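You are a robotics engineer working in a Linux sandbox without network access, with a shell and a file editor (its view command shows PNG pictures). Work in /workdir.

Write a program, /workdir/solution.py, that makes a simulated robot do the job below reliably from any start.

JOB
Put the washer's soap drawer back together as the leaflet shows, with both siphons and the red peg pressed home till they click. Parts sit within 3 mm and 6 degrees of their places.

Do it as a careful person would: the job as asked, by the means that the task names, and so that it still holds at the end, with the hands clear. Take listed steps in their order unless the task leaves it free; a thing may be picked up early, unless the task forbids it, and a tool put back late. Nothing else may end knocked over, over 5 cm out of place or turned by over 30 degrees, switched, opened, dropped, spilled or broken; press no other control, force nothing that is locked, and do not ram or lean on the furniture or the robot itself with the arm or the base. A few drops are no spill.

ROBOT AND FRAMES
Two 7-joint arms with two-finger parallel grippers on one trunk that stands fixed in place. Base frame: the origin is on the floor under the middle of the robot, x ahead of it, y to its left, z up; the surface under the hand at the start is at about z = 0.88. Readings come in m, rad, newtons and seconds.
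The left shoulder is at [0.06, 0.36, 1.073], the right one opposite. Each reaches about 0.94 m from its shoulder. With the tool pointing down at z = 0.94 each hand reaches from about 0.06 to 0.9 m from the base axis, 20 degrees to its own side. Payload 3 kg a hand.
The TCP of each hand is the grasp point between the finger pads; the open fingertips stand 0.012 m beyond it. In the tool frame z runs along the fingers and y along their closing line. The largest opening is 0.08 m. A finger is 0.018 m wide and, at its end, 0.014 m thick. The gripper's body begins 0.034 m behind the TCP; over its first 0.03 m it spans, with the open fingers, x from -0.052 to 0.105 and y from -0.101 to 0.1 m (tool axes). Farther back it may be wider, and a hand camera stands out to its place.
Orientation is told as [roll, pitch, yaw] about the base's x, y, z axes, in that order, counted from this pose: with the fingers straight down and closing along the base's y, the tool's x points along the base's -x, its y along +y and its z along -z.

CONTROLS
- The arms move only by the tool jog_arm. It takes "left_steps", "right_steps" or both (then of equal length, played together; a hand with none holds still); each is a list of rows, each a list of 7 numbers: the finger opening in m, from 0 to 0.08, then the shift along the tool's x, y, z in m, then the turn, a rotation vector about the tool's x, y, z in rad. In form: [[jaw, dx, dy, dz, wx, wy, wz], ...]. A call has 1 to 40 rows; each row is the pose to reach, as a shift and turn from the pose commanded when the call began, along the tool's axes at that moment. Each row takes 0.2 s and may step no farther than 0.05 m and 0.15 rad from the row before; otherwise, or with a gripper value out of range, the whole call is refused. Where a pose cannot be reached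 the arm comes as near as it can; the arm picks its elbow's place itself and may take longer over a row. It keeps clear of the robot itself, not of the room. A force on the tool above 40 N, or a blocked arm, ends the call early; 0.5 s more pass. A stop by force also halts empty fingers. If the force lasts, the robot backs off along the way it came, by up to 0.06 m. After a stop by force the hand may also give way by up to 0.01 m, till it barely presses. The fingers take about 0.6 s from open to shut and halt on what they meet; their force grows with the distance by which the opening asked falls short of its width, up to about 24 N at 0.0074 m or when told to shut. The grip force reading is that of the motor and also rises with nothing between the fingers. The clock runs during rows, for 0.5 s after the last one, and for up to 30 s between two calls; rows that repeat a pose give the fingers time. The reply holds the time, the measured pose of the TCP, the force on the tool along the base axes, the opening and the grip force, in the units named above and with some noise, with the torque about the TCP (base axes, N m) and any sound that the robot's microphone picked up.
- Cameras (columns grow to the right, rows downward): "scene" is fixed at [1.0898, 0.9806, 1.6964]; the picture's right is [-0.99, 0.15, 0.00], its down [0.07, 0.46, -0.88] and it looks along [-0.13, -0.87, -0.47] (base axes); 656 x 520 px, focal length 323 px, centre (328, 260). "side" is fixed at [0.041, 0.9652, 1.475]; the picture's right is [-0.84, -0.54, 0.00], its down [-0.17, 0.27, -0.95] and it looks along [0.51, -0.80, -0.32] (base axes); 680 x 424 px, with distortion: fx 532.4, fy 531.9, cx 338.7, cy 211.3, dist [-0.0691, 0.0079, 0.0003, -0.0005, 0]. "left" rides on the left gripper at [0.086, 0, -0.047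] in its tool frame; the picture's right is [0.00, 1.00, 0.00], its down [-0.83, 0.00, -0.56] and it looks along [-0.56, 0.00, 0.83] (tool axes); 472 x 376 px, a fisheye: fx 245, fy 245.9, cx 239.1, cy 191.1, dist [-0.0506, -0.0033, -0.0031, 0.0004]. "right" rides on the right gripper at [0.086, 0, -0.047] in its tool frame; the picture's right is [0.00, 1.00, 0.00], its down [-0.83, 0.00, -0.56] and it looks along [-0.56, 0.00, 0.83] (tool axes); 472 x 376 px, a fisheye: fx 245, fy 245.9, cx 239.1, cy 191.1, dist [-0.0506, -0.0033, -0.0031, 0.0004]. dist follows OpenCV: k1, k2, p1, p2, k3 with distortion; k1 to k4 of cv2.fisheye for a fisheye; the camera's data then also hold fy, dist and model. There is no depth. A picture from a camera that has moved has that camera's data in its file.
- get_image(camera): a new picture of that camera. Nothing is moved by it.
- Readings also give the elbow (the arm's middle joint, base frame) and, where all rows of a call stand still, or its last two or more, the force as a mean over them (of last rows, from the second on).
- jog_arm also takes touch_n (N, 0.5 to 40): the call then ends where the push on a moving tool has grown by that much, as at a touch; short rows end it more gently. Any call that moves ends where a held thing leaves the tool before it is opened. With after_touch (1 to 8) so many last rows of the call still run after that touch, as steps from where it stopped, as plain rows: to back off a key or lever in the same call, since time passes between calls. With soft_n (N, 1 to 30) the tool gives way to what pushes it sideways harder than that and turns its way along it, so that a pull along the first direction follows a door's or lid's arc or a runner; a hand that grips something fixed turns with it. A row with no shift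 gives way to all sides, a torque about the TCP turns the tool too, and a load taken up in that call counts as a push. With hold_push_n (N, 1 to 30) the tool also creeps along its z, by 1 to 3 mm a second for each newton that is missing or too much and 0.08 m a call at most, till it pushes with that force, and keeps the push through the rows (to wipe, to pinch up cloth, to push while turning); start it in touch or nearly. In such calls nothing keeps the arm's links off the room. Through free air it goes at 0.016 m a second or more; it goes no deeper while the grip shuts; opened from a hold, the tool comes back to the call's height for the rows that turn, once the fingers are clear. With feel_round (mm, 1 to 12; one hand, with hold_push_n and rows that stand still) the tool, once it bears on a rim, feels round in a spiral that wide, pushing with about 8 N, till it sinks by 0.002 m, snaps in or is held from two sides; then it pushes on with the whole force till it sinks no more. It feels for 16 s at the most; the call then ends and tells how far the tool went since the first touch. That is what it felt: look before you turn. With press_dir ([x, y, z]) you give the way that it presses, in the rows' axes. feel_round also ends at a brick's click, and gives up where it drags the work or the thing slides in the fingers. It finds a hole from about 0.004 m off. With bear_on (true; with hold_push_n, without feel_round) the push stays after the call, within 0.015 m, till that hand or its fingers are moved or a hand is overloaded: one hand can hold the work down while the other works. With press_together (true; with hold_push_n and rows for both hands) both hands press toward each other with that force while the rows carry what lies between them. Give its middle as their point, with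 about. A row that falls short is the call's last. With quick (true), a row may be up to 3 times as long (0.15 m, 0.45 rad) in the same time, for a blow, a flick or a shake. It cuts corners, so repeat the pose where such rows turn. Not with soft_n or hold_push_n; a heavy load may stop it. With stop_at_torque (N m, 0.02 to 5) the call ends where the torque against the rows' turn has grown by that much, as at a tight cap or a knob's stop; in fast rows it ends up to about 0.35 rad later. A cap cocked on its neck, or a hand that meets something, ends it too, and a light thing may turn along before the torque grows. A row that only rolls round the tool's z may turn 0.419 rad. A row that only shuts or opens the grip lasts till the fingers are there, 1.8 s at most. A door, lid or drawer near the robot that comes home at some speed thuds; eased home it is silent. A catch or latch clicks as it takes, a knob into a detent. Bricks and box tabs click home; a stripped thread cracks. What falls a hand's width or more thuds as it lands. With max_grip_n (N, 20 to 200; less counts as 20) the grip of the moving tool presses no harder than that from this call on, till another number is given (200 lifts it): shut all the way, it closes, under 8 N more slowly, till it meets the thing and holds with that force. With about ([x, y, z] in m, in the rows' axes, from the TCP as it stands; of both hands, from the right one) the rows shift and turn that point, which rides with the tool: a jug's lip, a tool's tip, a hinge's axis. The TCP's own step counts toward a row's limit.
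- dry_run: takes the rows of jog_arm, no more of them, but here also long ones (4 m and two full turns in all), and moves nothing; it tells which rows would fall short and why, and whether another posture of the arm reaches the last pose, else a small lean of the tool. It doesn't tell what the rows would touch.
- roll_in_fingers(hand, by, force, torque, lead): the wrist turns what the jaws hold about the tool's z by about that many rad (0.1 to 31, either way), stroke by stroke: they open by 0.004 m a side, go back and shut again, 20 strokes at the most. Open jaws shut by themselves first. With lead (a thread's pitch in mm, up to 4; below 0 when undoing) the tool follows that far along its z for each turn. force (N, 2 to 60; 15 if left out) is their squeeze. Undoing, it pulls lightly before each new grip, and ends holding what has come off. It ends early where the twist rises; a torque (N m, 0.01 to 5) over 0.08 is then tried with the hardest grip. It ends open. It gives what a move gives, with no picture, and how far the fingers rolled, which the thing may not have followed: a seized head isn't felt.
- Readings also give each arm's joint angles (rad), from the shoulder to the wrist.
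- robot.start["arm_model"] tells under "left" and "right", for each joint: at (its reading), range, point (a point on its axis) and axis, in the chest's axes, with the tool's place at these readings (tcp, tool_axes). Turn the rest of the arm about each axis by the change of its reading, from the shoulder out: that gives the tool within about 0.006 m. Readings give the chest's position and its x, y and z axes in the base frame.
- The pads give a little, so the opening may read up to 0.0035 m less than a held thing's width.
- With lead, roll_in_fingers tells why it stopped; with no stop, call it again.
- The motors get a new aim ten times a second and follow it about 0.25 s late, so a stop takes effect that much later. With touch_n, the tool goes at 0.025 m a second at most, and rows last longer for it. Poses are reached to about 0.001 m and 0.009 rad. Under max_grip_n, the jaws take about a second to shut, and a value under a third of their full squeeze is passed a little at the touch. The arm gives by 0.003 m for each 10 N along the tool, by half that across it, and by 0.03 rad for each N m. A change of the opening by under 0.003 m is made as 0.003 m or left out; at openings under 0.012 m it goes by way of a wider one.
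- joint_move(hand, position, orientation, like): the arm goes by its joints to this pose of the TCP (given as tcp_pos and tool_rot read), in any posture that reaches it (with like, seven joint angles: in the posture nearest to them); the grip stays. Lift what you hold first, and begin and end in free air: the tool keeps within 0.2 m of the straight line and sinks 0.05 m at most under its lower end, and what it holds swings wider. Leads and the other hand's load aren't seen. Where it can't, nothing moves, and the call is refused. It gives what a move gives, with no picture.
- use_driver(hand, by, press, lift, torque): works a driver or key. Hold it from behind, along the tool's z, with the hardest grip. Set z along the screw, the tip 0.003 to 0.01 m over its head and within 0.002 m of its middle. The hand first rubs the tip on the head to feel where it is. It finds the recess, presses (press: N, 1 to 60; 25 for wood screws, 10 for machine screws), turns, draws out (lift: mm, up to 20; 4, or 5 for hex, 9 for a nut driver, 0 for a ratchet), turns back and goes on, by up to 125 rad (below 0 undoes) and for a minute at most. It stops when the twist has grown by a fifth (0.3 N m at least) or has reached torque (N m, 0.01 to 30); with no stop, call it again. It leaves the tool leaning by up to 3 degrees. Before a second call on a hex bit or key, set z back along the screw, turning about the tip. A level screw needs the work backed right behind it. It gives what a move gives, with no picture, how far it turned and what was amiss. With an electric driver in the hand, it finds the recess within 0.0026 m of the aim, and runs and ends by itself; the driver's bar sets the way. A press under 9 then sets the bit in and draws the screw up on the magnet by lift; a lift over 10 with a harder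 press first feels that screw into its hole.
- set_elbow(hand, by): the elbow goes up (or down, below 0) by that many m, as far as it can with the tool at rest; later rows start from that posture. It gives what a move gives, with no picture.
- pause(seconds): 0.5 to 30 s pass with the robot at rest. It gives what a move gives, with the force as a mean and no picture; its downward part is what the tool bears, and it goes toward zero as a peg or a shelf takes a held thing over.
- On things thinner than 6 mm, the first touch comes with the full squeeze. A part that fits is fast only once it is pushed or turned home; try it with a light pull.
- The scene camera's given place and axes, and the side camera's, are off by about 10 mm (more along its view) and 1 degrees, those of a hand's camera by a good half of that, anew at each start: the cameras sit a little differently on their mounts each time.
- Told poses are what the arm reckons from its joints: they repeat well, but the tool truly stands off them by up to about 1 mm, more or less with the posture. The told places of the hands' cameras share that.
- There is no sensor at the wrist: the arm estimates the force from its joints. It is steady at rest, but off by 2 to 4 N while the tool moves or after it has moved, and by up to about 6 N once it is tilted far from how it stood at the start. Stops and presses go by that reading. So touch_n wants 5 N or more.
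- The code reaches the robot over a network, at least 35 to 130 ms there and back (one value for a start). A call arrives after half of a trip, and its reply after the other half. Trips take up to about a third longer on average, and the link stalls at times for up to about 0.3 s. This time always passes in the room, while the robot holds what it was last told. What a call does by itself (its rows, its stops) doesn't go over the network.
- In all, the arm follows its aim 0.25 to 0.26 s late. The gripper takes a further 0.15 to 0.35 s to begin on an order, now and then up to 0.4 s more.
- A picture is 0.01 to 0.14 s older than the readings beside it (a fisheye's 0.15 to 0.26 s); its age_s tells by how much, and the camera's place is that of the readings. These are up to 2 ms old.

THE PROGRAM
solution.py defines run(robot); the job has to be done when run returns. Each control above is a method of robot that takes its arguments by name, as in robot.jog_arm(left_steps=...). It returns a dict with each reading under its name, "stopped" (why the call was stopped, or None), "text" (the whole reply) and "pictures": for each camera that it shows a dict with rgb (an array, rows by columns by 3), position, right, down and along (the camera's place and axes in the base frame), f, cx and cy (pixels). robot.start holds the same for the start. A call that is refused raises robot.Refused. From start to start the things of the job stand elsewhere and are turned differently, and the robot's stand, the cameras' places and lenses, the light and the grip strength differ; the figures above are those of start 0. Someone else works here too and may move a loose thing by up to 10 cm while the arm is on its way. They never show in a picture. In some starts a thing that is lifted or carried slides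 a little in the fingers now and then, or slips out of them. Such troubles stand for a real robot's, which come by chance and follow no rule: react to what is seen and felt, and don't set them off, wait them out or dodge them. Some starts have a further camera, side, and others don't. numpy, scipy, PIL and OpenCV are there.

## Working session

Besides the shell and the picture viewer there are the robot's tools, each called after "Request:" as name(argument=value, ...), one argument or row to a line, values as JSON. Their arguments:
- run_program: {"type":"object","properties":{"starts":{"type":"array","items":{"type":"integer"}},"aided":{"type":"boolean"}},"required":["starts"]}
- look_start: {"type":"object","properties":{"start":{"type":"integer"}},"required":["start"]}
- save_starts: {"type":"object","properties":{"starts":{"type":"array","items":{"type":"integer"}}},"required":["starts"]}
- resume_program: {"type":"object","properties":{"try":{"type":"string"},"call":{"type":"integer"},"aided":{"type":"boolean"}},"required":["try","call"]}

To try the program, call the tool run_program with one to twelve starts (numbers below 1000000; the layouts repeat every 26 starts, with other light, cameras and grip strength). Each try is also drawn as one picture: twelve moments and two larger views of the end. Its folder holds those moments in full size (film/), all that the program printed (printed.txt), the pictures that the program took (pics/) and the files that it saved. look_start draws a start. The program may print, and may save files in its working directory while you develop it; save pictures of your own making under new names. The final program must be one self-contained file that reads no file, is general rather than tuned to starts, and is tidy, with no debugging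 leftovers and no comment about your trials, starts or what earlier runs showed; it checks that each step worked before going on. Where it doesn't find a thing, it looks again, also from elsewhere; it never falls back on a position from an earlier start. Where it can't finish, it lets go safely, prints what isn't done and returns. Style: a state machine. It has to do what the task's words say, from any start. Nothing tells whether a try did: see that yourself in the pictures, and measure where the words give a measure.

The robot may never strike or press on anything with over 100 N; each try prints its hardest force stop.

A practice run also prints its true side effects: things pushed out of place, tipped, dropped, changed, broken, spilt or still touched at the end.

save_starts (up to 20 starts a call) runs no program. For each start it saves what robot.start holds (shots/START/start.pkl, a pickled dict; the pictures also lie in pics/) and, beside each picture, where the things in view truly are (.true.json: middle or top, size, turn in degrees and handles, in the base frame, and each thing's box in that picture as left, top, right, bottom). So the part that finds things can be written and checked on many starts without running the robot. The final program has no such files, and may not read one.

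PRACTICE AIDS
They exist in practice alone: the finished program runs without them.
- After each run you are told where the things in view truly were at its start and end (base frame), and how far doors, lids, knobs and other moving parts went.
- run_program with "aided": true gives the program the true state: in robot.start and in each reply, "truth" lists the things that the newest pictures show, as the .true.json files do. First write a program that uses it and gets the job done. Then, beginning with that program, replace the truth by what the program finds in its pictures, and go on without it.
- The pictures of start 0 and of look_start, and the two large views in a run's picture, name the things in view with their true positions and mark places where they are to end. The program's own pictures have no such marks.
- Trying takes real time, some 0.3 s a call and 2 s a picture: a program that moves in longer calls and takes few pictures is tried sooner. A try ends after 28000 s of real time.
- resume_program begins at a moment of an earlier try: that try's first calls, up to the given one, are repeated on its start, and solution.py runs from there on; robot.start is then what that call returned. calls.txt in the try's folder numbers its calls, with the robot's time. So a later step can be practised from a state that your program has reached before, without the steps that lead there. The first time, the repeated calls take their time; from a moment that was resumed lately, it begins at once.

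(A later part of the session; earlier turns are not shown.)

View /workdir/v/a.png

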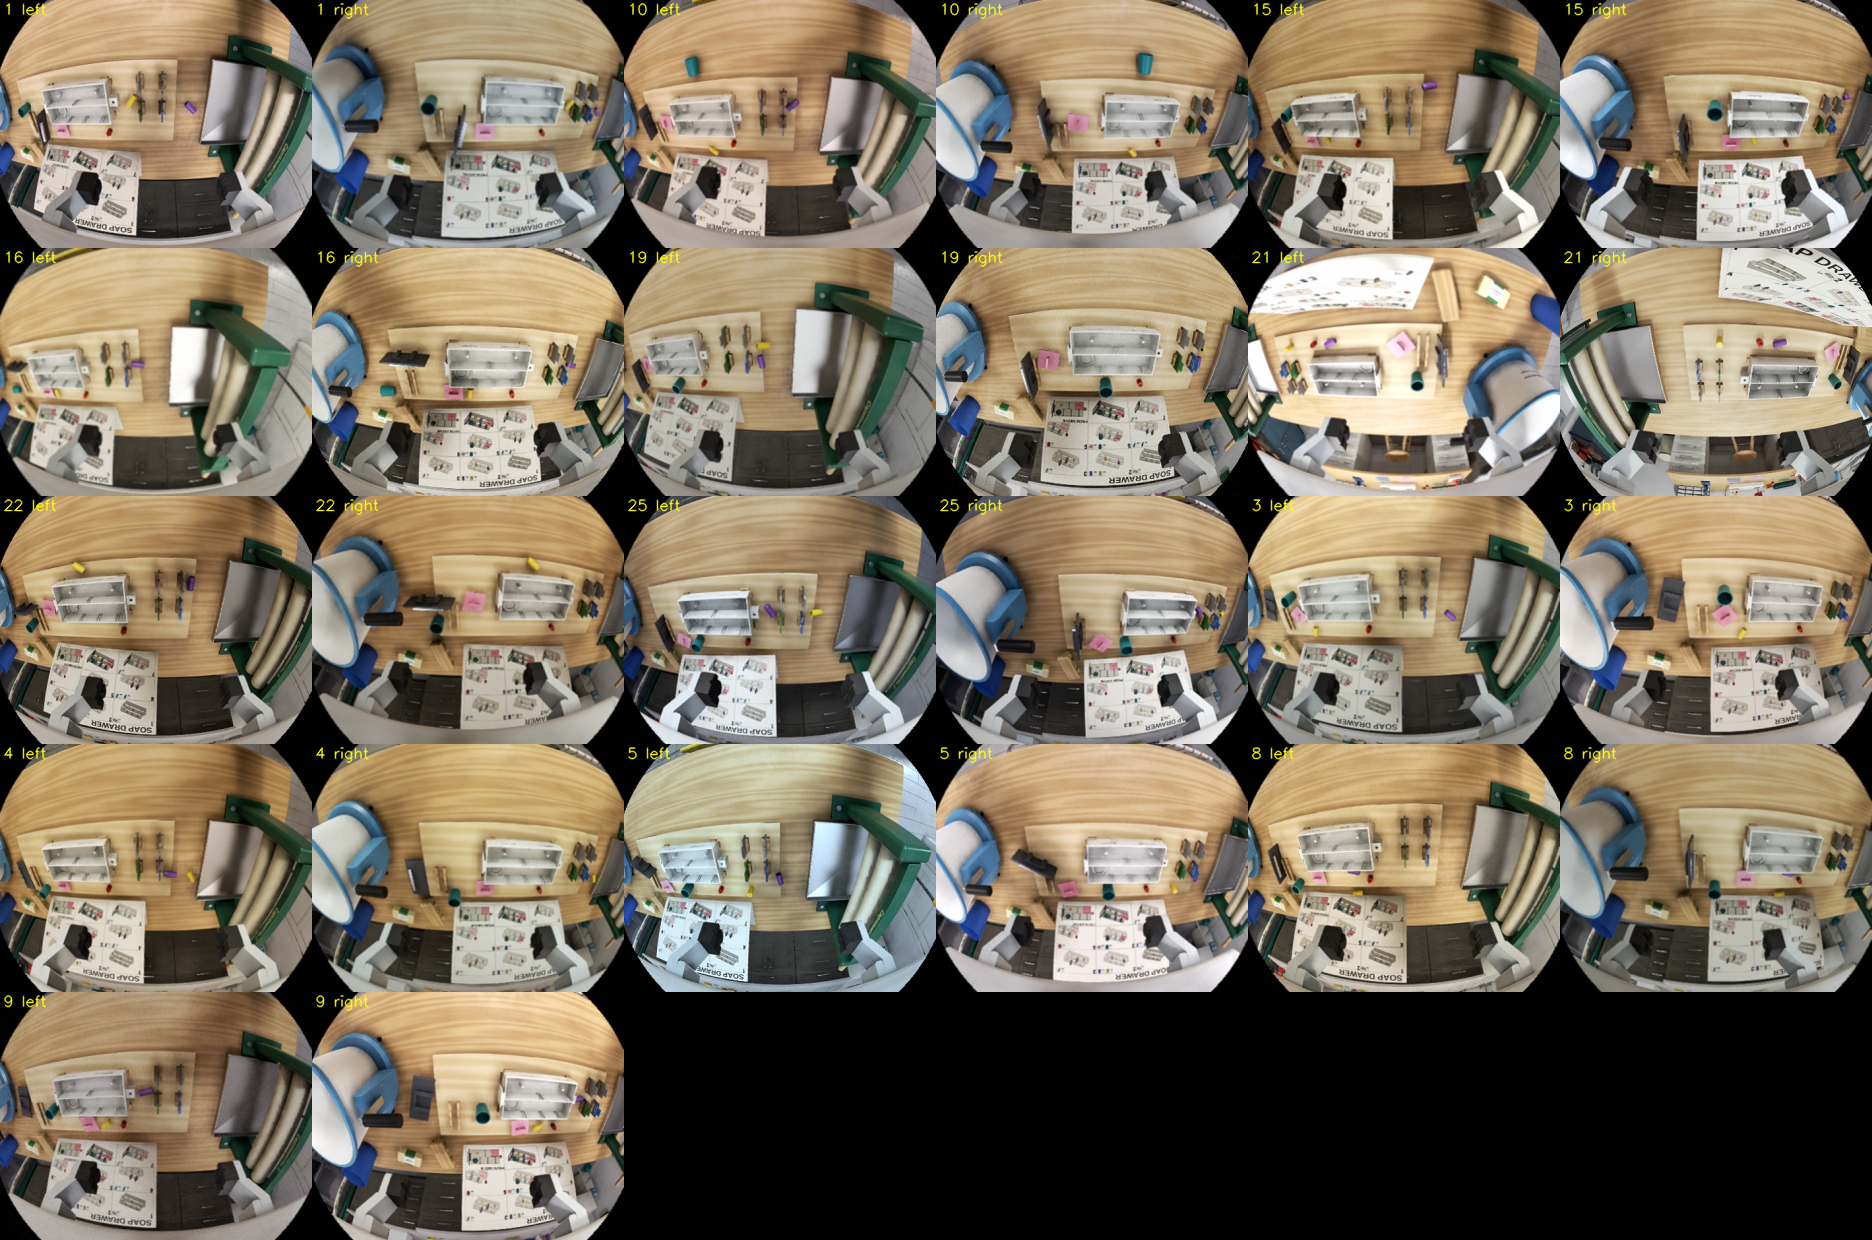

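View /workdir/v/b.png

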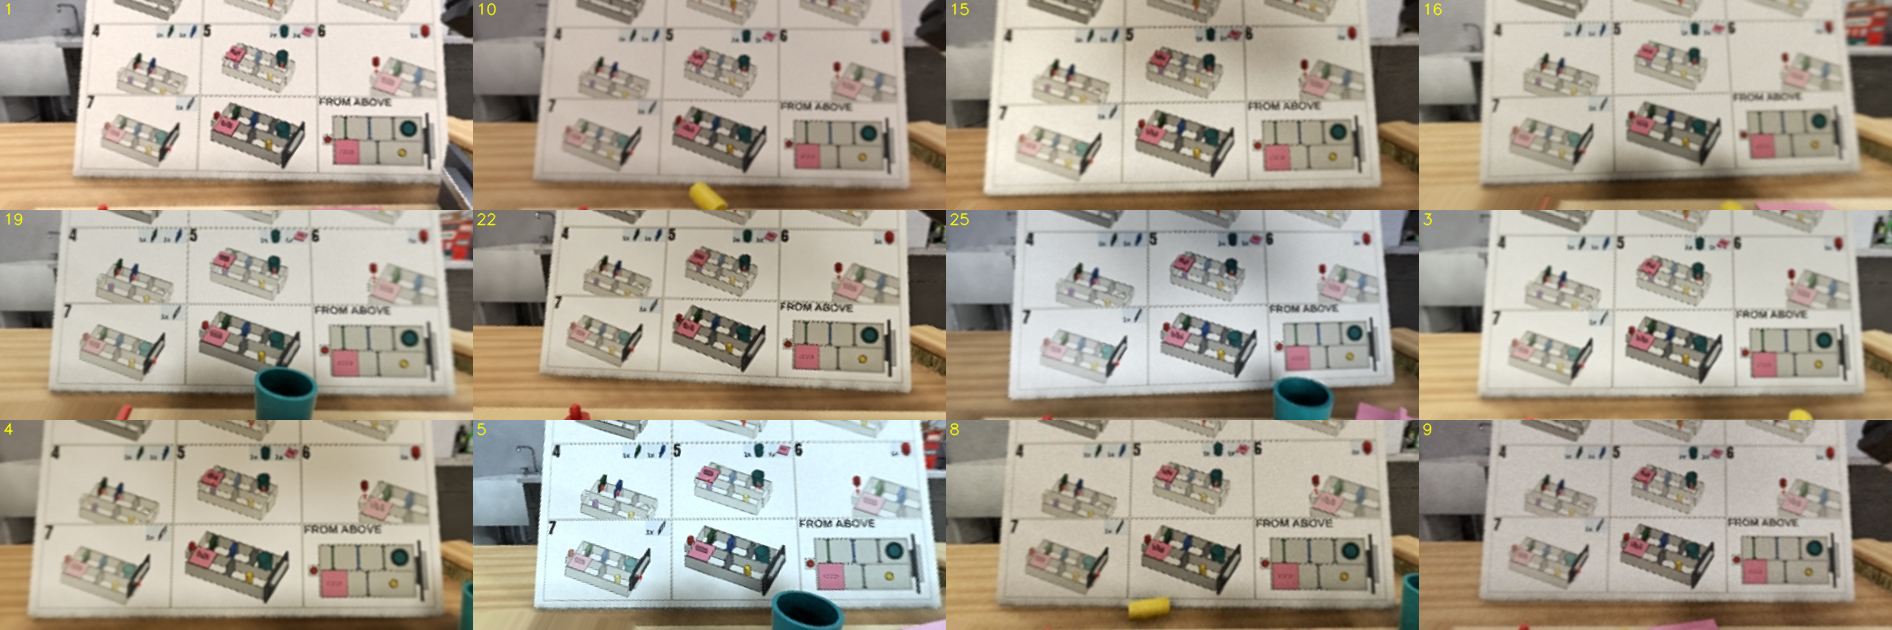

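```bash
cd /workdir; ls; wc -l src/*.py dev/*.py; cat src/a_geom.py src/b_model.py
```

```text
dev
pics
rect.py
runs
sheet.py
shots
solution.py
src
start0
tab.py
v
  227 src/a_geom.py
   54 src/b_model.py
  146 src/c_view.py
  166 src/e_arm.py
  102 src/f_rig.py
   54 dev/collect.py
   15 dev/data.py
   55 dev/fit0.py
   70 dev/fitbody.py
   38 dev/fitbody2.py
   58 dev/fitparts.py
   33 dev/fp2.py
   35 dev/fp3.py
   23 dev/fp4.py
   15 dev/fp5.py
   10 dev/kin0.py
   11 dev/leaf.py
   34 dev/lib0.py
   11 dev/rv.py
   31 dev/t_arm.py
    9 dev/z.py
 1197 total
import itertools
import math

import cv2
import numpy as np
from scipy.spatial import cKDTree
from scipy.spatial.transform import Rotation

# ---------------------------------------------------------------------------
# Poses (4 x 4 matrices; most helpers also take stacks of them)
# ---------------------------------------------------------------------------

MM = 0.001
DEG = math.pi / 180
EX, EY, EZ = np.eye(3)
HANDS = ("left", "right")
OTHER = {"left": "right", "right": "left"}
TOOL_DOWN = np.diag([-1.0, 1.0, -1.0])


def pose(position=(0, 0, 0), axes=np.eye(3)):
    position, axes = np.asarray(position, float), np.asarray(axes, float)
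    out = np.zeros(np.broadcast_shapes(position.shape[:-1], axes.shape[:-2]) + (4, 4))
    out[..., :3, :3], out[..., :3, 3], out[..., 3, 3] = axes, position, 1
    return out


def turn(vector):
    vector = np.asarray(vector, float)
    return Rotation.from_rotvec(vector.reshape(-1, 3)).as_matrix().reshape(vector.shape + (3,))


def turn_vector(axes):
    return Rotation.from_matrix(axes.reshape(-1, 3, 3)).as_rotvec().reshape(axes.shape[:-1])


def inverse(t):
    back = np.swapaxes(t[..., :3, :3], -1, -2)
    return pose(-(back @ t[..., :3, 3:])[..., 0], back)


def apply(t, points):
    return points @ np.swapaxes(t[..., :3, :3], -1, -2) + t[..., None, :3, 3]


def spot(t, point):
    return t[..., :3, :3] @ np.asarray(point, float) + t[..., :3, 3]


def nudge(six):
    six = np.asarray(six, float)
    return pose(six[..., :3], turn(six[..., 3:]))


def difference(a, b):
    """The shift and turn that lead from pose a to pose b, in the axes of a."""
    between = inverse(a) @ b
    return np.concatenate([between[..., :3, 3], turn_vector(between[..., :3, :3])], -1)


def shifted(t, by):
    return pose(t[..., :3, 3] + by, t[..., :3, :3])


def unit(v):
    return v / (np.linalg.norm(v, axis=-1, keepdims=True) + 1e-12)


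def axes_from(z, x):
    z = unit(np.asarray(z, float))
    x = unit(x - z * np.sum(x * z, -1, keepdims=True))
    return np.stack([x, np.cross(z, x), np.broadcast_to(z, x.shape)], -1)


def size(v):
    return np.linalg.norm(v, axis=-1)


# ---------------------------------------------------------------------------
# Solids made of boxes: distances and rays
# ---------------------------------------------------------------------------

class Boxes:
    """Oriented boxes. frames may carry leading axes: one set of boxes for each of several poses."""

    def __init__(self, frames, halves):
        self.frames, self.halves = frames, halves

    @staticmethod
    def spanning(spans):
        """From rows of x0, x1, y0, y1, z0, z1 in mm."""
        spans = np.array(spans, float).reshape(-1, 3, 2) * MM
        return Boxes(pose(spans.mean(2)), np.abs(spans[..., 1] - spans[..., 0]) / 2)

    @staticmethod
    def around(x, y, z0, z1, radius, count=4):
        """An upright cylinder (mm) as a star of boxes."""
        axes = turn(np.arange(count)[:, None] * math.pi / count * EZ)
        half = np.array([radius, radius * math.tan(math.pi / 2 / count), (z1 - z0) / 2]) * MM
        return Boxes(pose(np.array([x, y, (z0 + z1) / 2]) * MM, axes), np.tile(half, (count, 1)))

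    @staticmethod
    def join(sets):
        sets = [s for s in sets if s is not None] or [Boxes.spanning([])]
        lead = np.broadcast_shapes(*[s.frames.shape[:-3] for s in sets])
        return Boxes(np.concatenate([np.broadcast_to(s.frames, lead + s.frames.shape[-3:]) for s in sets], -3),
                     np.concatenate([s.halves for s in sets]))

    def at(self, t):
        return Boxes(t[..., None, :, :] @ self.frames, self.halves)

    def grown(self, by):
        return Boxes(self.frames, np.maximum(self.halves + by, 0.1 * MM))

    def corners(self):
        signs = np.array(list(itertools.product((-1, 1), repeat=3)))
        points = apply(self.frames, signs * self.halves[:, None])
        return points.reshape(points.shape[:-3] + (-1, 3))

    def distance(self, points):
        """Signed distance of points (..., 3) from each box: (..., boxes)."""
        back = inverse(self.frames)
        local = (points @ back[:, :3, :3].reshape(-1, 3).T).reshape(points.shape[:-1] + (-1, 3)) + back[:, :3, 3]
        over = np.abs(local) - self.halves
        return size(np.maximum(over, 0)) + np.minimum(over.max(-1), 0)

    def gap(self, fixed, enough=0.03):
        """The least gap to the fixed boxes for each pose, by separating axes; below 0 where they overlap."""
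        lead = self.frames.shape[:-3]
        frames = self.frames.reshape((-1,) + self.frames.shape[-3:])
        out = np.full(len(frames), float(enough))
        if not len(fixed.halves) or not frames.size:
            return out.reshape(lead)
        for start in range(0, len(frames), 400):
            some = frames[start:start + 400]
            n, i, j = np.nonzero(fixed.distance(some[..., :3, 3]) - size(self.halves)[:, None] < enough)
            between = inverse(some)[n, i] @ fixed.frames[j]
            r, t, a, b = between[:, :3, :3], between[:, :3, 3], self.halves[i], fixed.halves[j]
            q = np.abs(r)
            best = np.maximum((np.abs(t) - a - np.einsum("nij,nj->ni", q, b)).max(1),
                              (np.abs(np.einsum("nij,ni->nj", r, t)) - b - np.einsum("nij,ni->nj", q, a)).max(1))
            near = best < enough
            n, r, q, t, a, b, best = n[near], r[near], q[near], t[near], a[near], b[near], best[near]
            u, v = [1, 2, 0], [2, 0, 1]
            apart = (np.abs(t[:, v, None] * r[:, u] - t[:, u, None] * r[:, v])
                     - a[:, u, None] * q[:, v] - a[:, v, None] * q[:, u]
                     - b[:, None, u] * q[:, :, v] - b[:, None, v] * q[:, :, u])
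            sine = np.sqrt(np.maximum(1 - r * r, 1e-12))
            best = np.maximum(best, np.where(sine > 0.02, apart / sine, -1).reshape(-1, 9).max(1, initial=-1))
            np.minimum.at(out, start + n, best)
        return out.reshape(lead)

    def depth(self, origins, rays):
        """How far each ray (n, 3) runs before it is in a box, for each pose; inf where it meets none."""
        back = inverse(self.frames).astype(np.float32)
        origins = np.broadcast_to(origins, rays.shape).T.astype(np.float32)
        rays = rays.T.astype(np.float32)
        out = np.full(self.frames.shape[:-3] + (rays.shape[1],), np.inf, np.float32)
        for k, half in enumerate(self.halves.astype(np.float32)):
            axes = back[..., k, :3, :3]
            steps = 1 / (axes @ rays + np.float32(1e-9))
            middle = -(axes @ origins + back[..., k, :3, 3:]) * steps
            reach = np.abs(steps) * half[:, None]
            enter, leave = np.maximum((middle - reach).max(-2), 0), (middle + reach).min(-2)
            np.minimum(out, np.where(enter < leave, enter, np.inf), out=out)
        return out


class Shape:
    """A rigid thing of boxes and turned bodies (mm), with points along its edges for the cameras.

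    A turned body is (x, y, profile), the profile being (z, radius) pairs from the bottom up and, for a
    hollow, down again inside. Each edge point has a direction and the normals of its two faces.
    """

    FACETS = 36

    def __init__(self, boxes=(), turned=(), step=2.5):
        flat = Boxes.spanning(boxes)
        outer, inner, edges = [flat], [flat.grown(-0.15 * MM)], [self._box_edges(flat, step * MM)]
        for x, y, profile in turned:
            edges.append(self._turned_edges(x, y, np.array(profile, float), step))
            for (z0, r0), (z1, r1) in zip(profile, profile[1:]):
                if z1 - z0 > 3:
                    outer.append(Boxes.around(x, y, z0, z1, max(r0, r1)))
                    inner.append(Boxes.around(x, y, z0 + 0.2, z1 - 0.2, 0.9 * min(r0, r1)))
                elif z1 > z0:
                    outer.append(Boxes.around(x, y, z0, z1, (r0 + r1) / 2))
        self.solid, self.core = Boxes.join(outer), Boxes.join(inner)
        self.points, self.along, self.face_a, self.face_b = np.concatenate(edges, 1)
        self.sharp = np.sum(self.face_a * self.face_b, 1) < 0.3
        self.middle = (self.points.min(0) + self.points.max(0)) / 2
        self.radius = size(self.points - self.middle).max()

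    @staticmethod
    def _box_edges(flat, step):
        rows = [np.zeros((4, 0, 3))]
        for frame, half in zip(flat.frames, flat.halves):
            for k, sa, sb in itertools.product(range(3), (-1, 1), (-1, 1)):
                t, a, b = np.eye(3)[k], sa * np.eye(3)[k - 1], sb * np.eye(3)[k - 2]
                count = max(1, int(2 * half[k] / step + 0.37))
                points = frame[:3, 3] + (a + b) * half + np.outer((np.arange(count) + 0.5) / count * 2 - 1, t * half)
                beside = points[:, None] + 0.4 * MM * np.array([a - b, b - a, a + b])
                points = points[flat.distance(beside).min((1, 2)) > 0]
                rows.append(np.stack(np.broadcast_arrays(points, t, a, b)))
        return np.concatenate(rows, 1)

    def _turned_edges(self, x, y, profile, step):
        angles = np.arange(self.FACETS) * 2 * math.pi / self.FACETS
        out, before, after = [np.stack([np.cos(angles + d), np.sin(angles + d), 0 * angles], 1)
                              for d in (0, -math.pi / self.FACETS, math.pi / self.FACETS)]
        profile = np.vstack([[profile[0, 0], 0], profile, [profile[-1, 0], 0]])
        ways = unit(np.diff(profile, axis=0))
        rows = []
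        for k in range(1, len(profile) - 1):
            (z, r), (a, b) = profile[k], ways[k - 1:k + 1]
            if a[1] * b[0] - a[0] * b[1] > 0:
                rows.append(np.stack([(np.array([x, y, z]) + r * out) * MM, np.cross(EZ, out),
                                      a[0] * out - a[1] * EZ, b[0] * out - b[1] * EZ]))
            if b[0] > 0.5:
                count = max(1, int(size(profile[k + 1] - profile[k]) / step + 0.37))
                for share in (np.arange(count) + 0.5) / count:
                    z, r = profile[k] + share * (profile[k + 1] - profile[k])
                    rows.append(np.stack([(np.array([x, y, z]) + r * out) * MM, b[0] * EZ + b[1] * out,
                                          b[0] * before - b[1] * EZ, b[0] * after - b[1] * EZ]))
        return np.concatenate(rows, 1)



# ---------------------------------------------------------------------------
# The hand, the bench and the drawer (all sizes in mm)
# ---------------------------------------------------------------------------

TABLE_TOP, BOARD_TOP = 0.880, 0.889
WIDE_OPEN = 0.08
CAMERA = pose([0.086, 0, -0.047], axes_from([-0.562, 0, 0.827], EY))


def both_sides(spans):
    return [span for x0, x1, y0, y1, z0, z1 in spans for span in ((x0, x1, y0, y1, z0, z1), (x0, x1, -y1, -y0, z0, z1))]


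def both_ends(spans):
    return [span for x0, x1, *rest in spans for span in ((x0, x1, *rest), (-x1, -x0, *rest))]


PALM = Boxes.spanning([(-19, 19, -102, 102, -48, -34), (-26, 26, -104, 104, -72, -48), (-32, 32, -104, 104, -104, -72),
                       (-53, -20, -17, 17, -80, -44), (-46, 46, -46, 46, -156, -100), (-30, 30, -92, 92, -142, -100)])
LENS = Boxes.spanning([(68, 112, -15, 15, -83, -44), (25, 80, -6, 6, -96, -60)])


def fingers(opening):
    half = opening / 2 / MM
    return Boxes.spanning(both_sides([(-9, 9, half, half + 14.5, 2, 12), (-9.5, 9.5, half, half + 18, -10, 2),
                                      (-11, 11, half + 5, half + 26, -35, -10)]))


def hand_boxes(opening):
    return Boxes.join([fingers(opening), PALM, LENS])


# The drawer's frame: origin under the middle of its box, x toward the rail for the front, z up.
RIM = 46
BODY = Shape(
    boxes=[(-113, 113, -63, 63, 0, 3), (-110, 110, -1.55, 1.55, 3, 45.9), (-136.8, -113, -13, 13, 16, 30),
           (113, 117.5, -18, 18, 0, 45.9), (117.5, 121.4, -25.9, 25.9, 0, 45.9)]
    + both_sides([(-113, 113, 59.9, 63, 3, 45.9)]) + both_ends([(109.9, 113, -59.9, 59.9, 3, 45.9)]),
    turned=[(-75, -31, [(3, 3.6), (29.1, 3.6)]), (60, -31, [(3, 3.6), (29.1, 3.6)])], step=4)

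# What is fixed on the bench, in the frame of the drawer as it stands in its corner blocks.
RACKS = [(-200, -50), (-260, -50), (-200, 30), (-260, 30)]
BOARD = (-300, 300, -110, 160, -30, 0)
FITTINGS = Boxes.spanning(
    [(x + a, x + b, y - 20, y + 20, 0, 14) for x, y in RACKS for a, b in ((-10.8, -2.7), (2.7, 10.8))]
    + [(230.5, 238.8, 30, 130, 0, 14), (255.2, 263.5, 30, 130, 0, 14)]
    + both_ends(both_sides([(113.5, 120, 43, 61, 0, 10), (88, 112, 63.5, 70, 0, 10)])))
FURNITURE = Boxes.join([
    Boxes.around(580, -55, -10, 45, 175), Boxes.around(580, -55, 45, 240, 155),
    Boxes.spanning([(380, 440, -100, -10, -10, 240), (318, 390, -73, -37, 203, 240),
                    (-680, -355, -130, 180, -10, 25), (-585, -455, -200, 250, -10, 285), (-545, -495, 250, 340, 100, 260),
                    (250, 350, 165, 325, -10, 40), (380, 500, 215, 335, -10, 35)])])
```

```bash
cd /workdir; cat src/c_view.py src/e_arm.py
```

```text
# ---------------------------------------------------------------------------
# Pictures, and fitting shapes to their edges
# ---------------------------------------------------------------------------

class View:
    """A picture of a hand's camera. frame is the camera's pose, hides is what may stand in its way."""

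    def __init__(self, picture, hand):
        self.hand = hand
        self.rgb = np.asarray(picture["rgb"])
        self.smooth = cv2.GaussianBlur(self.rgb.astype(np.float32), (0, 0), 0.6)
        self.focal = np.array([picture["f"], picture.get("fy", picture["f"])])
        self.centre = np.array([picture["cx"], picture["cy"]])
        self.bend = np.array(picture.get("dist", np.zeros(4)), float)[:4]
        u, _, vt = np.linalg.svd(np.array([picture["right"], picture["down"], picture["along"]], float).T)
        self.told = pose(picture["position"], u @ vt)
        self.frame = self.told
        self.hides = Boxes.join([])
        self._tints = {}

    @property
    def eye(self):
        return self.frame[:3, 3]

    def _bent(self, angle):
        square = angle * angle
        return angle * (1 + square * np.polyval(self.bend[::-1], square))

    def pixels(self, points):
        local = (points - self.eye) @ self.frame[:3, :3]
        off = size(local[..., :2])[..., None] + 1e-12
        angle = np.minimum(np.arctan2(off, local[..., 2:]), 1.4)
        return self.centre + self.focal * self._bent(angle) * local[..., :2] / off

    def rays(self, pixels):
        flat = (pixels - self.centre) / self.focal
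        off = size(flat)[..., None] + 1e-12
        angle = off.copy()
        for _ in range(8):
            angle += off - self._bent(angle)
        return np.concatenate([np.sin(angle) * flat / off, np.cos(angle)], -1) @ self.frame[:3, :3].T

    def inside(self, pixels):
        limit = np.array(self.rgb.shape[1::-1]) - 4
        return np.all((pixels > 3) & (pixels < limit), -1) & (size((pixels - self.centre) / self.focal) < 0.96)

    def clear(self, points, boxes=None):
        """Whether nothing known stands between the camera and each point."""
        rays = self.eye - points
        return (boxes or self.hides).depth(points, unit(rays)) > size(rays)

    def sample(self, image, pixels):
        pixels = pixels.astype(np.float32)
        return cv2.remap(image, pixels[..., 0], pixels[..., 1], cv2.INTER_LINEAR, borderMode=cv2.BORDER_REPLICATE)

    def tint(self, colour):
        """How well each pixel shows that colour, from 0 to 1."""
        if colour not in self._tints:
            self._tints[colour] = colour_match(self.smooth, colour)
        return self._tints[colour]


class Edges:
    """The points of a shape's edges that a view shows, and where the picture has them."""

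    def __init__(self, view, shape, t, reach, colour=None, creases=True):
        self.view = view
        toward = unit(spot(inverse(t), view.eye) - shape.points)
        a, b = np.sum(toward * shape.face_a, 1), np.sum(toward * shape.face_b, 1)
        outline = a * b < 0
        pick = np.nonzero(outline | (shape.sharp & (np.minimum(a, b) > 0) & creases))[0]
        pick = pick[np.abs(np.sum(toward[pick] * shape.along[pick], 1)) < 0.97]
        pick = pick[view.inside(view.pixels(apply(t, shape.points[pick])))]
        pick = pick[np.isinf(shape.core.depth(shape.points[pick], toward[pick]))]
        pick = pick[view.clear(apply(t, shape.points[pick] + toward[pick] * MM))]
        outward = unit(shape.face_a[pick] + shape.face_b[pick])
        if not creases:
            free = np.isinf(shape.core.depth(shape.points[pick] + outward * MM, -toward[pick]))
            pick, outward = pick[free], outward[free]
        self.index, self.points = pick, shape.points[pick]
        self.normal, self.found, self.weight = np.zeros((len(pick), 2)), np.zeros((len(pick), 2)), np.zeros(len(pick))
        if len(pick):
            pixels = view.pixels(apply(t, self.points))
            along = unit(view.pixels(apply(t, self.points + 0.1 * MM * shape.along[pick])) - pixels)
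            self.normal = along[:, ::-1] * (-1, 1)
            out = view.pixels(apply(t, self.points + 0.1 * MM * outward)) - pixels
            self.normal *= np.where(np.sum(out * self.normal, 1) < 0, -1, 1)[:, None]
            self._search(pixels, along, reach, colour, outline[pick] & (not creases))

    def _search(self, pixels, along, reach, colour, bordering):
        steps = np.arange(-reach - 2, reach + 2.01, 0.25)
        line = pixels[:, None] + steps[:, None] * self.normal[:, None]
        profile = sum(self.view.sample(self.view.smooth, line + k * along[:, None]) for k in (-1, 0, 1)) / 3
        slope = size(profile[:, 4:] - profile[:, :-4])[:, 5:-5]
        steps, middle = steps[8:-8], slope[:, 1:-1]
        score = middle * (middle >= slope[:, :-2]) * (middle > slope[:, 2:]) * np.exp(-0.5 * (steps / reach) ** 2)
        if colour:
            tint = self.view.sample(self.view.tint(colour), line)
            step = np.clip((tint[:, :-16] - tint[:, 16:] - 0.1) / 0.4, 0, 1)
            score *= np.where(bordering[:, None], step, 1)
        rows, best = np.arange(len(pixels)), score.argmax(1)
        before, peak, after = slope[rows, best], slope[rows, best + 1], slope[rows, best + 2]
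        offset = steps[best] + 0.25 * np.clip(0.5 * (before - after) / (before - 2 * peak + after - 1e-9), -1, 1)
        self.found = pixels + offset[:, None] * self.normal
        self.weight = np.clip((score[rows, best] - 4) / 10, 0, 1)

    def misses(self, t):
        return np.sum((self.view.pixels(apply(t, self.points)) - self.found) * self.normal, -1)

    def system(self, t, tolerance):
        """Normal equations for a small shift and turn of t along its own axes."""
        miss = self.misses(t)
        slopes = (self.misses(t @ nudge(np.eye(6) * 1e-5)) - miss) / 1e-5
        weight = self.weight / (1 + (miss / tolerance) ** 2) ** 2 / EDGE_NOISE ** 2
        return (slopes * weight) @ slopes.T, (slopes * weight) @ miss


EDGE_NOISE = 0.8


class Fit:
    """A shape's pose, fitted to the edges in some views, starting from and held near a guess.

    The spread tells how far the pose may differ from the guess: six numbers along and about the axes of
    the frame `about` (the shape's own if not given). support is the share of edge points that agree.
    """

    def __init__(self, views, shape, guess, spread, about=None, reaches=(4, 2.5, 1.5, 1.5), start=None, **how):
        link = np.eye(4) if about is None else inverse(about) @ guess
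        carry = np.zeros((6, 6))
        carry[:3, :3] = carry[3:, 3:] = link[:3, :3]
        carry[:3, 3:] = np.cross(link[:3, 3], link[:3, :3].T).T
        prior = carry.T @ np.diag(np.asarray(spread, float) ** -2.0) @ carry
        self.pose = guess if start is None else start
        for reach in reaches:
            self.edges = [Edges(view, shape, self.pose, reach, **how) for view in views]
            for _ in range(3):
                systems = [e.system(self.pose, max(0.6, reach * 0.6)) for e in self.edges]
                self.knowledge = sum((s[0] for s in systems), np.zeros((6, 6)))
                pull = sum(s[1] for s in systems) + prior @ difference(guess, self.pose)
                self.pose = self.pose @ nudge(-np.linalg.solve(self.knowledge + prior, pull))
        agree = np.concatenate([(np.abs(e.misses(self.pose)) < 0.9) * (e.weight > 0.3) for e in self.edges] + [[]])
        self.count = len(agree)
        self.support = agree.sum() / max(self.count, 1)



# ---------------------------------------------------------------------------
# The arms: kinematics and ways that keep clear of things
# ---------------------------------------------------------------------------

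class Arm:
    """One arm's kinematics. Joint angles are (..., 7) arrays."""

    EASY = np.array([0.0, 0.2, 0.0, 1.7, 0.0, 1.2, -0.785])
    STRAIN = np.array([0.25, 0.25, 0.45, 0.15, 0.12, 0.15, 0.04])

    def __init__(self, start, hand):
        model = start["arm_model"][hand]
        chest = pose(start["chest position"], np.array(start["chest axes"]).T)
        self.at = np.array(model["at"])
        self.points = apply(chest, np.array(model["point"]))
        self.axes = unit(np.array(model["axis"])) @ chest[:3, :3].T
        x, _, z = np.array(model["tool_axes"])
        self.tool_at = chest @ pose(model["tcp"], axes_from(z, x))
        self.low, self.high = np.array(model["range"]).T + np.array([[0.06], [-0.06]])
        self.low[[1, 3]], self.high[[3, 5]] = (-1.0, 0.58), (2.75, 2.5)
        self.skew = np.cross(np.eye(3), self.axes[:, None])
        self.limbs = self._limbs()
        self._gather_postures()

    def _limbs(self):
        """Boxes round the upper arm, elbow, forearm and wrist, with the joint that moves each."""
        shoulder, upper, elbow, wrist, flange = self.points[[1, 2, 3, 4, 6]]
        along = self.axes[4] * np.sign(self.axes[4] @ (wrist - elbow))
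        up = -self.tool_at[:3, 2]
        limbs = [(2, upper, upper - shoulder, self.axes[3], [(-62, 62, -70, 70, -320, 40)]),
                 (3, elbow, along, self.axes[3], [(-140, 58, -115, 115, -58, 125)]),
                 (4, wrist, along, self.axes[5], [(-58, 58, -58, 70, -265, -140), (-52, 52, 0, 130, -190, 52)]),
                 (5, wrist, up, self.axes[5], [(-50, 50, -58, 48, -52, 50), (44, 133, -52, 52, -52, 84)])]
        return [(joint, Boxes.spanning(spans).at(pose(origin, axes_from(z, np.cross(y, z)))))
                for joint, origin, z, y, spans in limbs]

    def _gather_postures(self):
        """A stock of postures over the bench, from which the search for joint angles begins."""
        rng = np.random.default_rng(0)
        q = self.EASY + rng.normal(size=(120000, 7)) * (0.7, 0.6, 0.6, 0.6, 1.2, 0.8, 2.0)
        q = q[np.all((q > self.low) & (q < self.high), 1)]
        tools = self.tool(q)
        keep = (tools[:, 0, 3] > 0.25) & (np.abs(tools[:, 2, 3] - 1.1) < 0.35) & (tools[:, 2, 2] < 0.6)
        self.postures = q[keep]
        self.index = cKDTree(self._key(tools[keep]))

    @staticmethod
    def _key(tools):
        return np.concatenate([spot(tools, [0, 0, -0.2]), 0.25 * tools[:, :3, 2], 0.1 * tools[:, :3, 0]], 1)

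    def chain(self, q):
        """How each link is displaced from where the model has it: (..., 7, 4, 4)."""
        angle = (q - self.at)[..., None, None]
        axes = np.eye(3) + np.sin(angle) * self.skew + (1 - np.cos(angle)) * (self.skew @ self.skew)
        links = pose(self.points - (axes @ self.points[..., None])[..., 0], axes)
        for k in range(1, 7):
            links[..., k, :, :] = links[..., k - 1, :, :] @ links[..., k, :, :]
        return links

    def tool(self, q):
        return self.chain(q)[..., 6, :, :] @ self.tool_at

    def boxes(self, q):
        links = self.chain(q)
        return Boxes.join([boxes.at(links[..., joint, :, :]) for joint, boxes in self.limbs])

    def strain(self, q):
        room = np.minimum(q - self.low, self.high - q)
        return (q - self.EASY) ** 2 @ self.STRAIN + np.sum(np.maximum(0.3 - room, 0) ** 2, -1) * 8

    def solve(self, goals, q, rounds=5, ease=0.0):
        """Joint angles for the goals (n, 4, 4) by least motion from q, and whether they get there.

        With ease, the spare joint is used to take the strain off the posture.
        """
        q = np.array(q, float)
        for k in range(rounds + 1):
            links = self.chain(q)
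            tools = links[:, 6] @ self.tool_at
            error = np.concatenate([goals[:, :3, 3] - tools[:, :3, 3],
                                    0.3 * turn_vector(goals[:, :3, :3] @ tools[:, :3, :3].transpose(0, 2, 1))], 1)
            if k == rounds:
                return q, size(error) < 0.5 * MM
            axes = (links[..., :3, :3] @ self.axes[..., None])[..., 0]
            points = (links[..., :3, :3] @ self.points[..., None])[..., 0] + links[..., :3, 3]
            slopes = np.concatenate([np.cross(axes, tools[:, None, :3, 3] - points), 0.3 * axes], 2)
            wish = np.zeros_like(q)
            if ease and k < rounds - 3:
                wish = (ease * self.STRAIN * (self.EASY - q) + 0.7 * np.maximum(self.low + 0.3 - q, 0)
                        - 0.7 * np.maximum(q - self.high + 0.3, 0))
            square = slopes.transpose(0, 2, 1) @ slopes + (1e-5 + 0.02 * np.sum(error ** 2, 1))[:, None, None] * np.eye(6)
            rest = error - np.einsum("nij,ni->nj", slopes, wish)
            step = wish + (slopes @ np.linalg.solve(square, rest[..., None]))[..., 0]
            q = np.clip(q + step / np.maximum(np.abs(step).max(1, keepdims=True) / 0.5, 1), self.low, self.high)

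    def postures_for(self, goals, count):
        """Several postures for each goal, from relaxed to as they come: (n, count, 7), and which are valid."""
        seeds = self.postures[self.index.query(self._key(goals), range(1, count + 1))[1]]
        found = [self.solve(goals, seeds[:, k], 10, 1.5 if k < 2 else 0.05) for k in range(count)]
        return np.stack([q for q, _ in found], 1), np.stack([ok for _, ok in found], 1)

    def follow(self, tools, q):
        """The postures that the arm takes along lines of poses (n, steps, 4, 4) from q, and which get through."""
        path, ok = [], np.ones(len(q), bool)
        for k in range(tools.shape[1]):
            q, there = self.solve(tools[:, k], q, 3)
            path.append(q)
            ok &= there
        return np.stack(path, 1), ok


class Space:
    """The room that one arm has among fixed boxes, with its hand as `boxes` (tool frame, with any load)."""

    LIMB_MARGIN = 6 * MM
    TRAVEL_MARGIN = 10 * MM

    def __init__(self, arm, boxes, fixed):
        self.arm, self.boxes, self.fixed = arm, boxes, fixed

    def limb_gap(self, q):
        return self.arm.boxes(q).gap(self.fixed, 0.04) - self.LIMB_MARGIN

    def gap(self, q):
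        return np.minimum(self.boxes.at(self.arm.tool(q)).gap(self.fixed), self.limb_gap(q))

    def _passable(self, a, b, ends):
        """Which straight ways from postures a to b (n, 7) are free; near the ends (posture, gap) less will do."""
        ok = np.ones(len(a), bool)
        count = int(np.max(np.abs(a - b) @ (0.8, 0.8, 0.5, 0.5, 0.25, 0.25, 0.12), initial=0) / 0.025) + 3
        shares = np.linspace(0, 1, count)
        for some in (shares[2::4], np.delete(shares, np.s_[2::4])):
            q = a[ok, None] + some[:, None] * (b - a)[ok, None]
            need = np.full(q.shape[:2], self.TRAVEL_MARGIN)
            for end, gap in ends:
                need = np.minimum(need, gap - 0.5 * MM + 0.02 * np.abs(q - end).max(-1))
            ok[ok] = np.all(self.gap(q) >= need, 1) if ok.any() else False
        return ok

    def way(self, start, goal):
        """Postures that lead from start to goal without touching anything, or None."""
        ends = [(q, float(self.gap(q))) for q in (start, goal)]
        if self._passable(start[None], goal[None], ends)[0]:
            return [start, goal]
        rng = np.random.default_rng(1)
        trees = [[[start]], [[goal]]]
        for attempt in range(4):
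            share = rng.uniform(-0.15, 1.15, (60, 1)).clip(0, 1)
            vias = start + share * (goal - start) + rng.normal(size=(60, 7)) * 0.15 * attempt
            lifted = self.arm.tool(vias)
            lifted[:, :3, 3] += rng.normal(size=(60, 3)) * 0.03 + rng.uniform(0.03, 0.25, (60, 1)) * EZ
            vias = self.arm.solve(lifted, vias.clip(self.arm.low, self.arm.high))[0]
            vias = vias[self.gap(vias) > self.TRAVEL_MARGIN]
            joined = []
            for tree in trees if len(vias) else []:
                tips = np.array([branch[-1] for branch in tree])
                nearest = (size(vias[:, None] - tips) + np.array([0.3 * len(b) for b in tree])).argmin(1)
                free = self._passable(tips[nearest], vias, ends)
                joined.append({k: tree[nearest[k]] + [vias[k]] for k in np.nonzero(free)[0]})
                tree += joined[-1].values()
            ways = [joined[0][k] + joined[1][k][-2::-1] for k in joined[0] if k in joined[1]] if joined else []
            if ways:
                return min(ways, key=lambda way: size(np.diff(way, axis=0)).sum())
        return None
```

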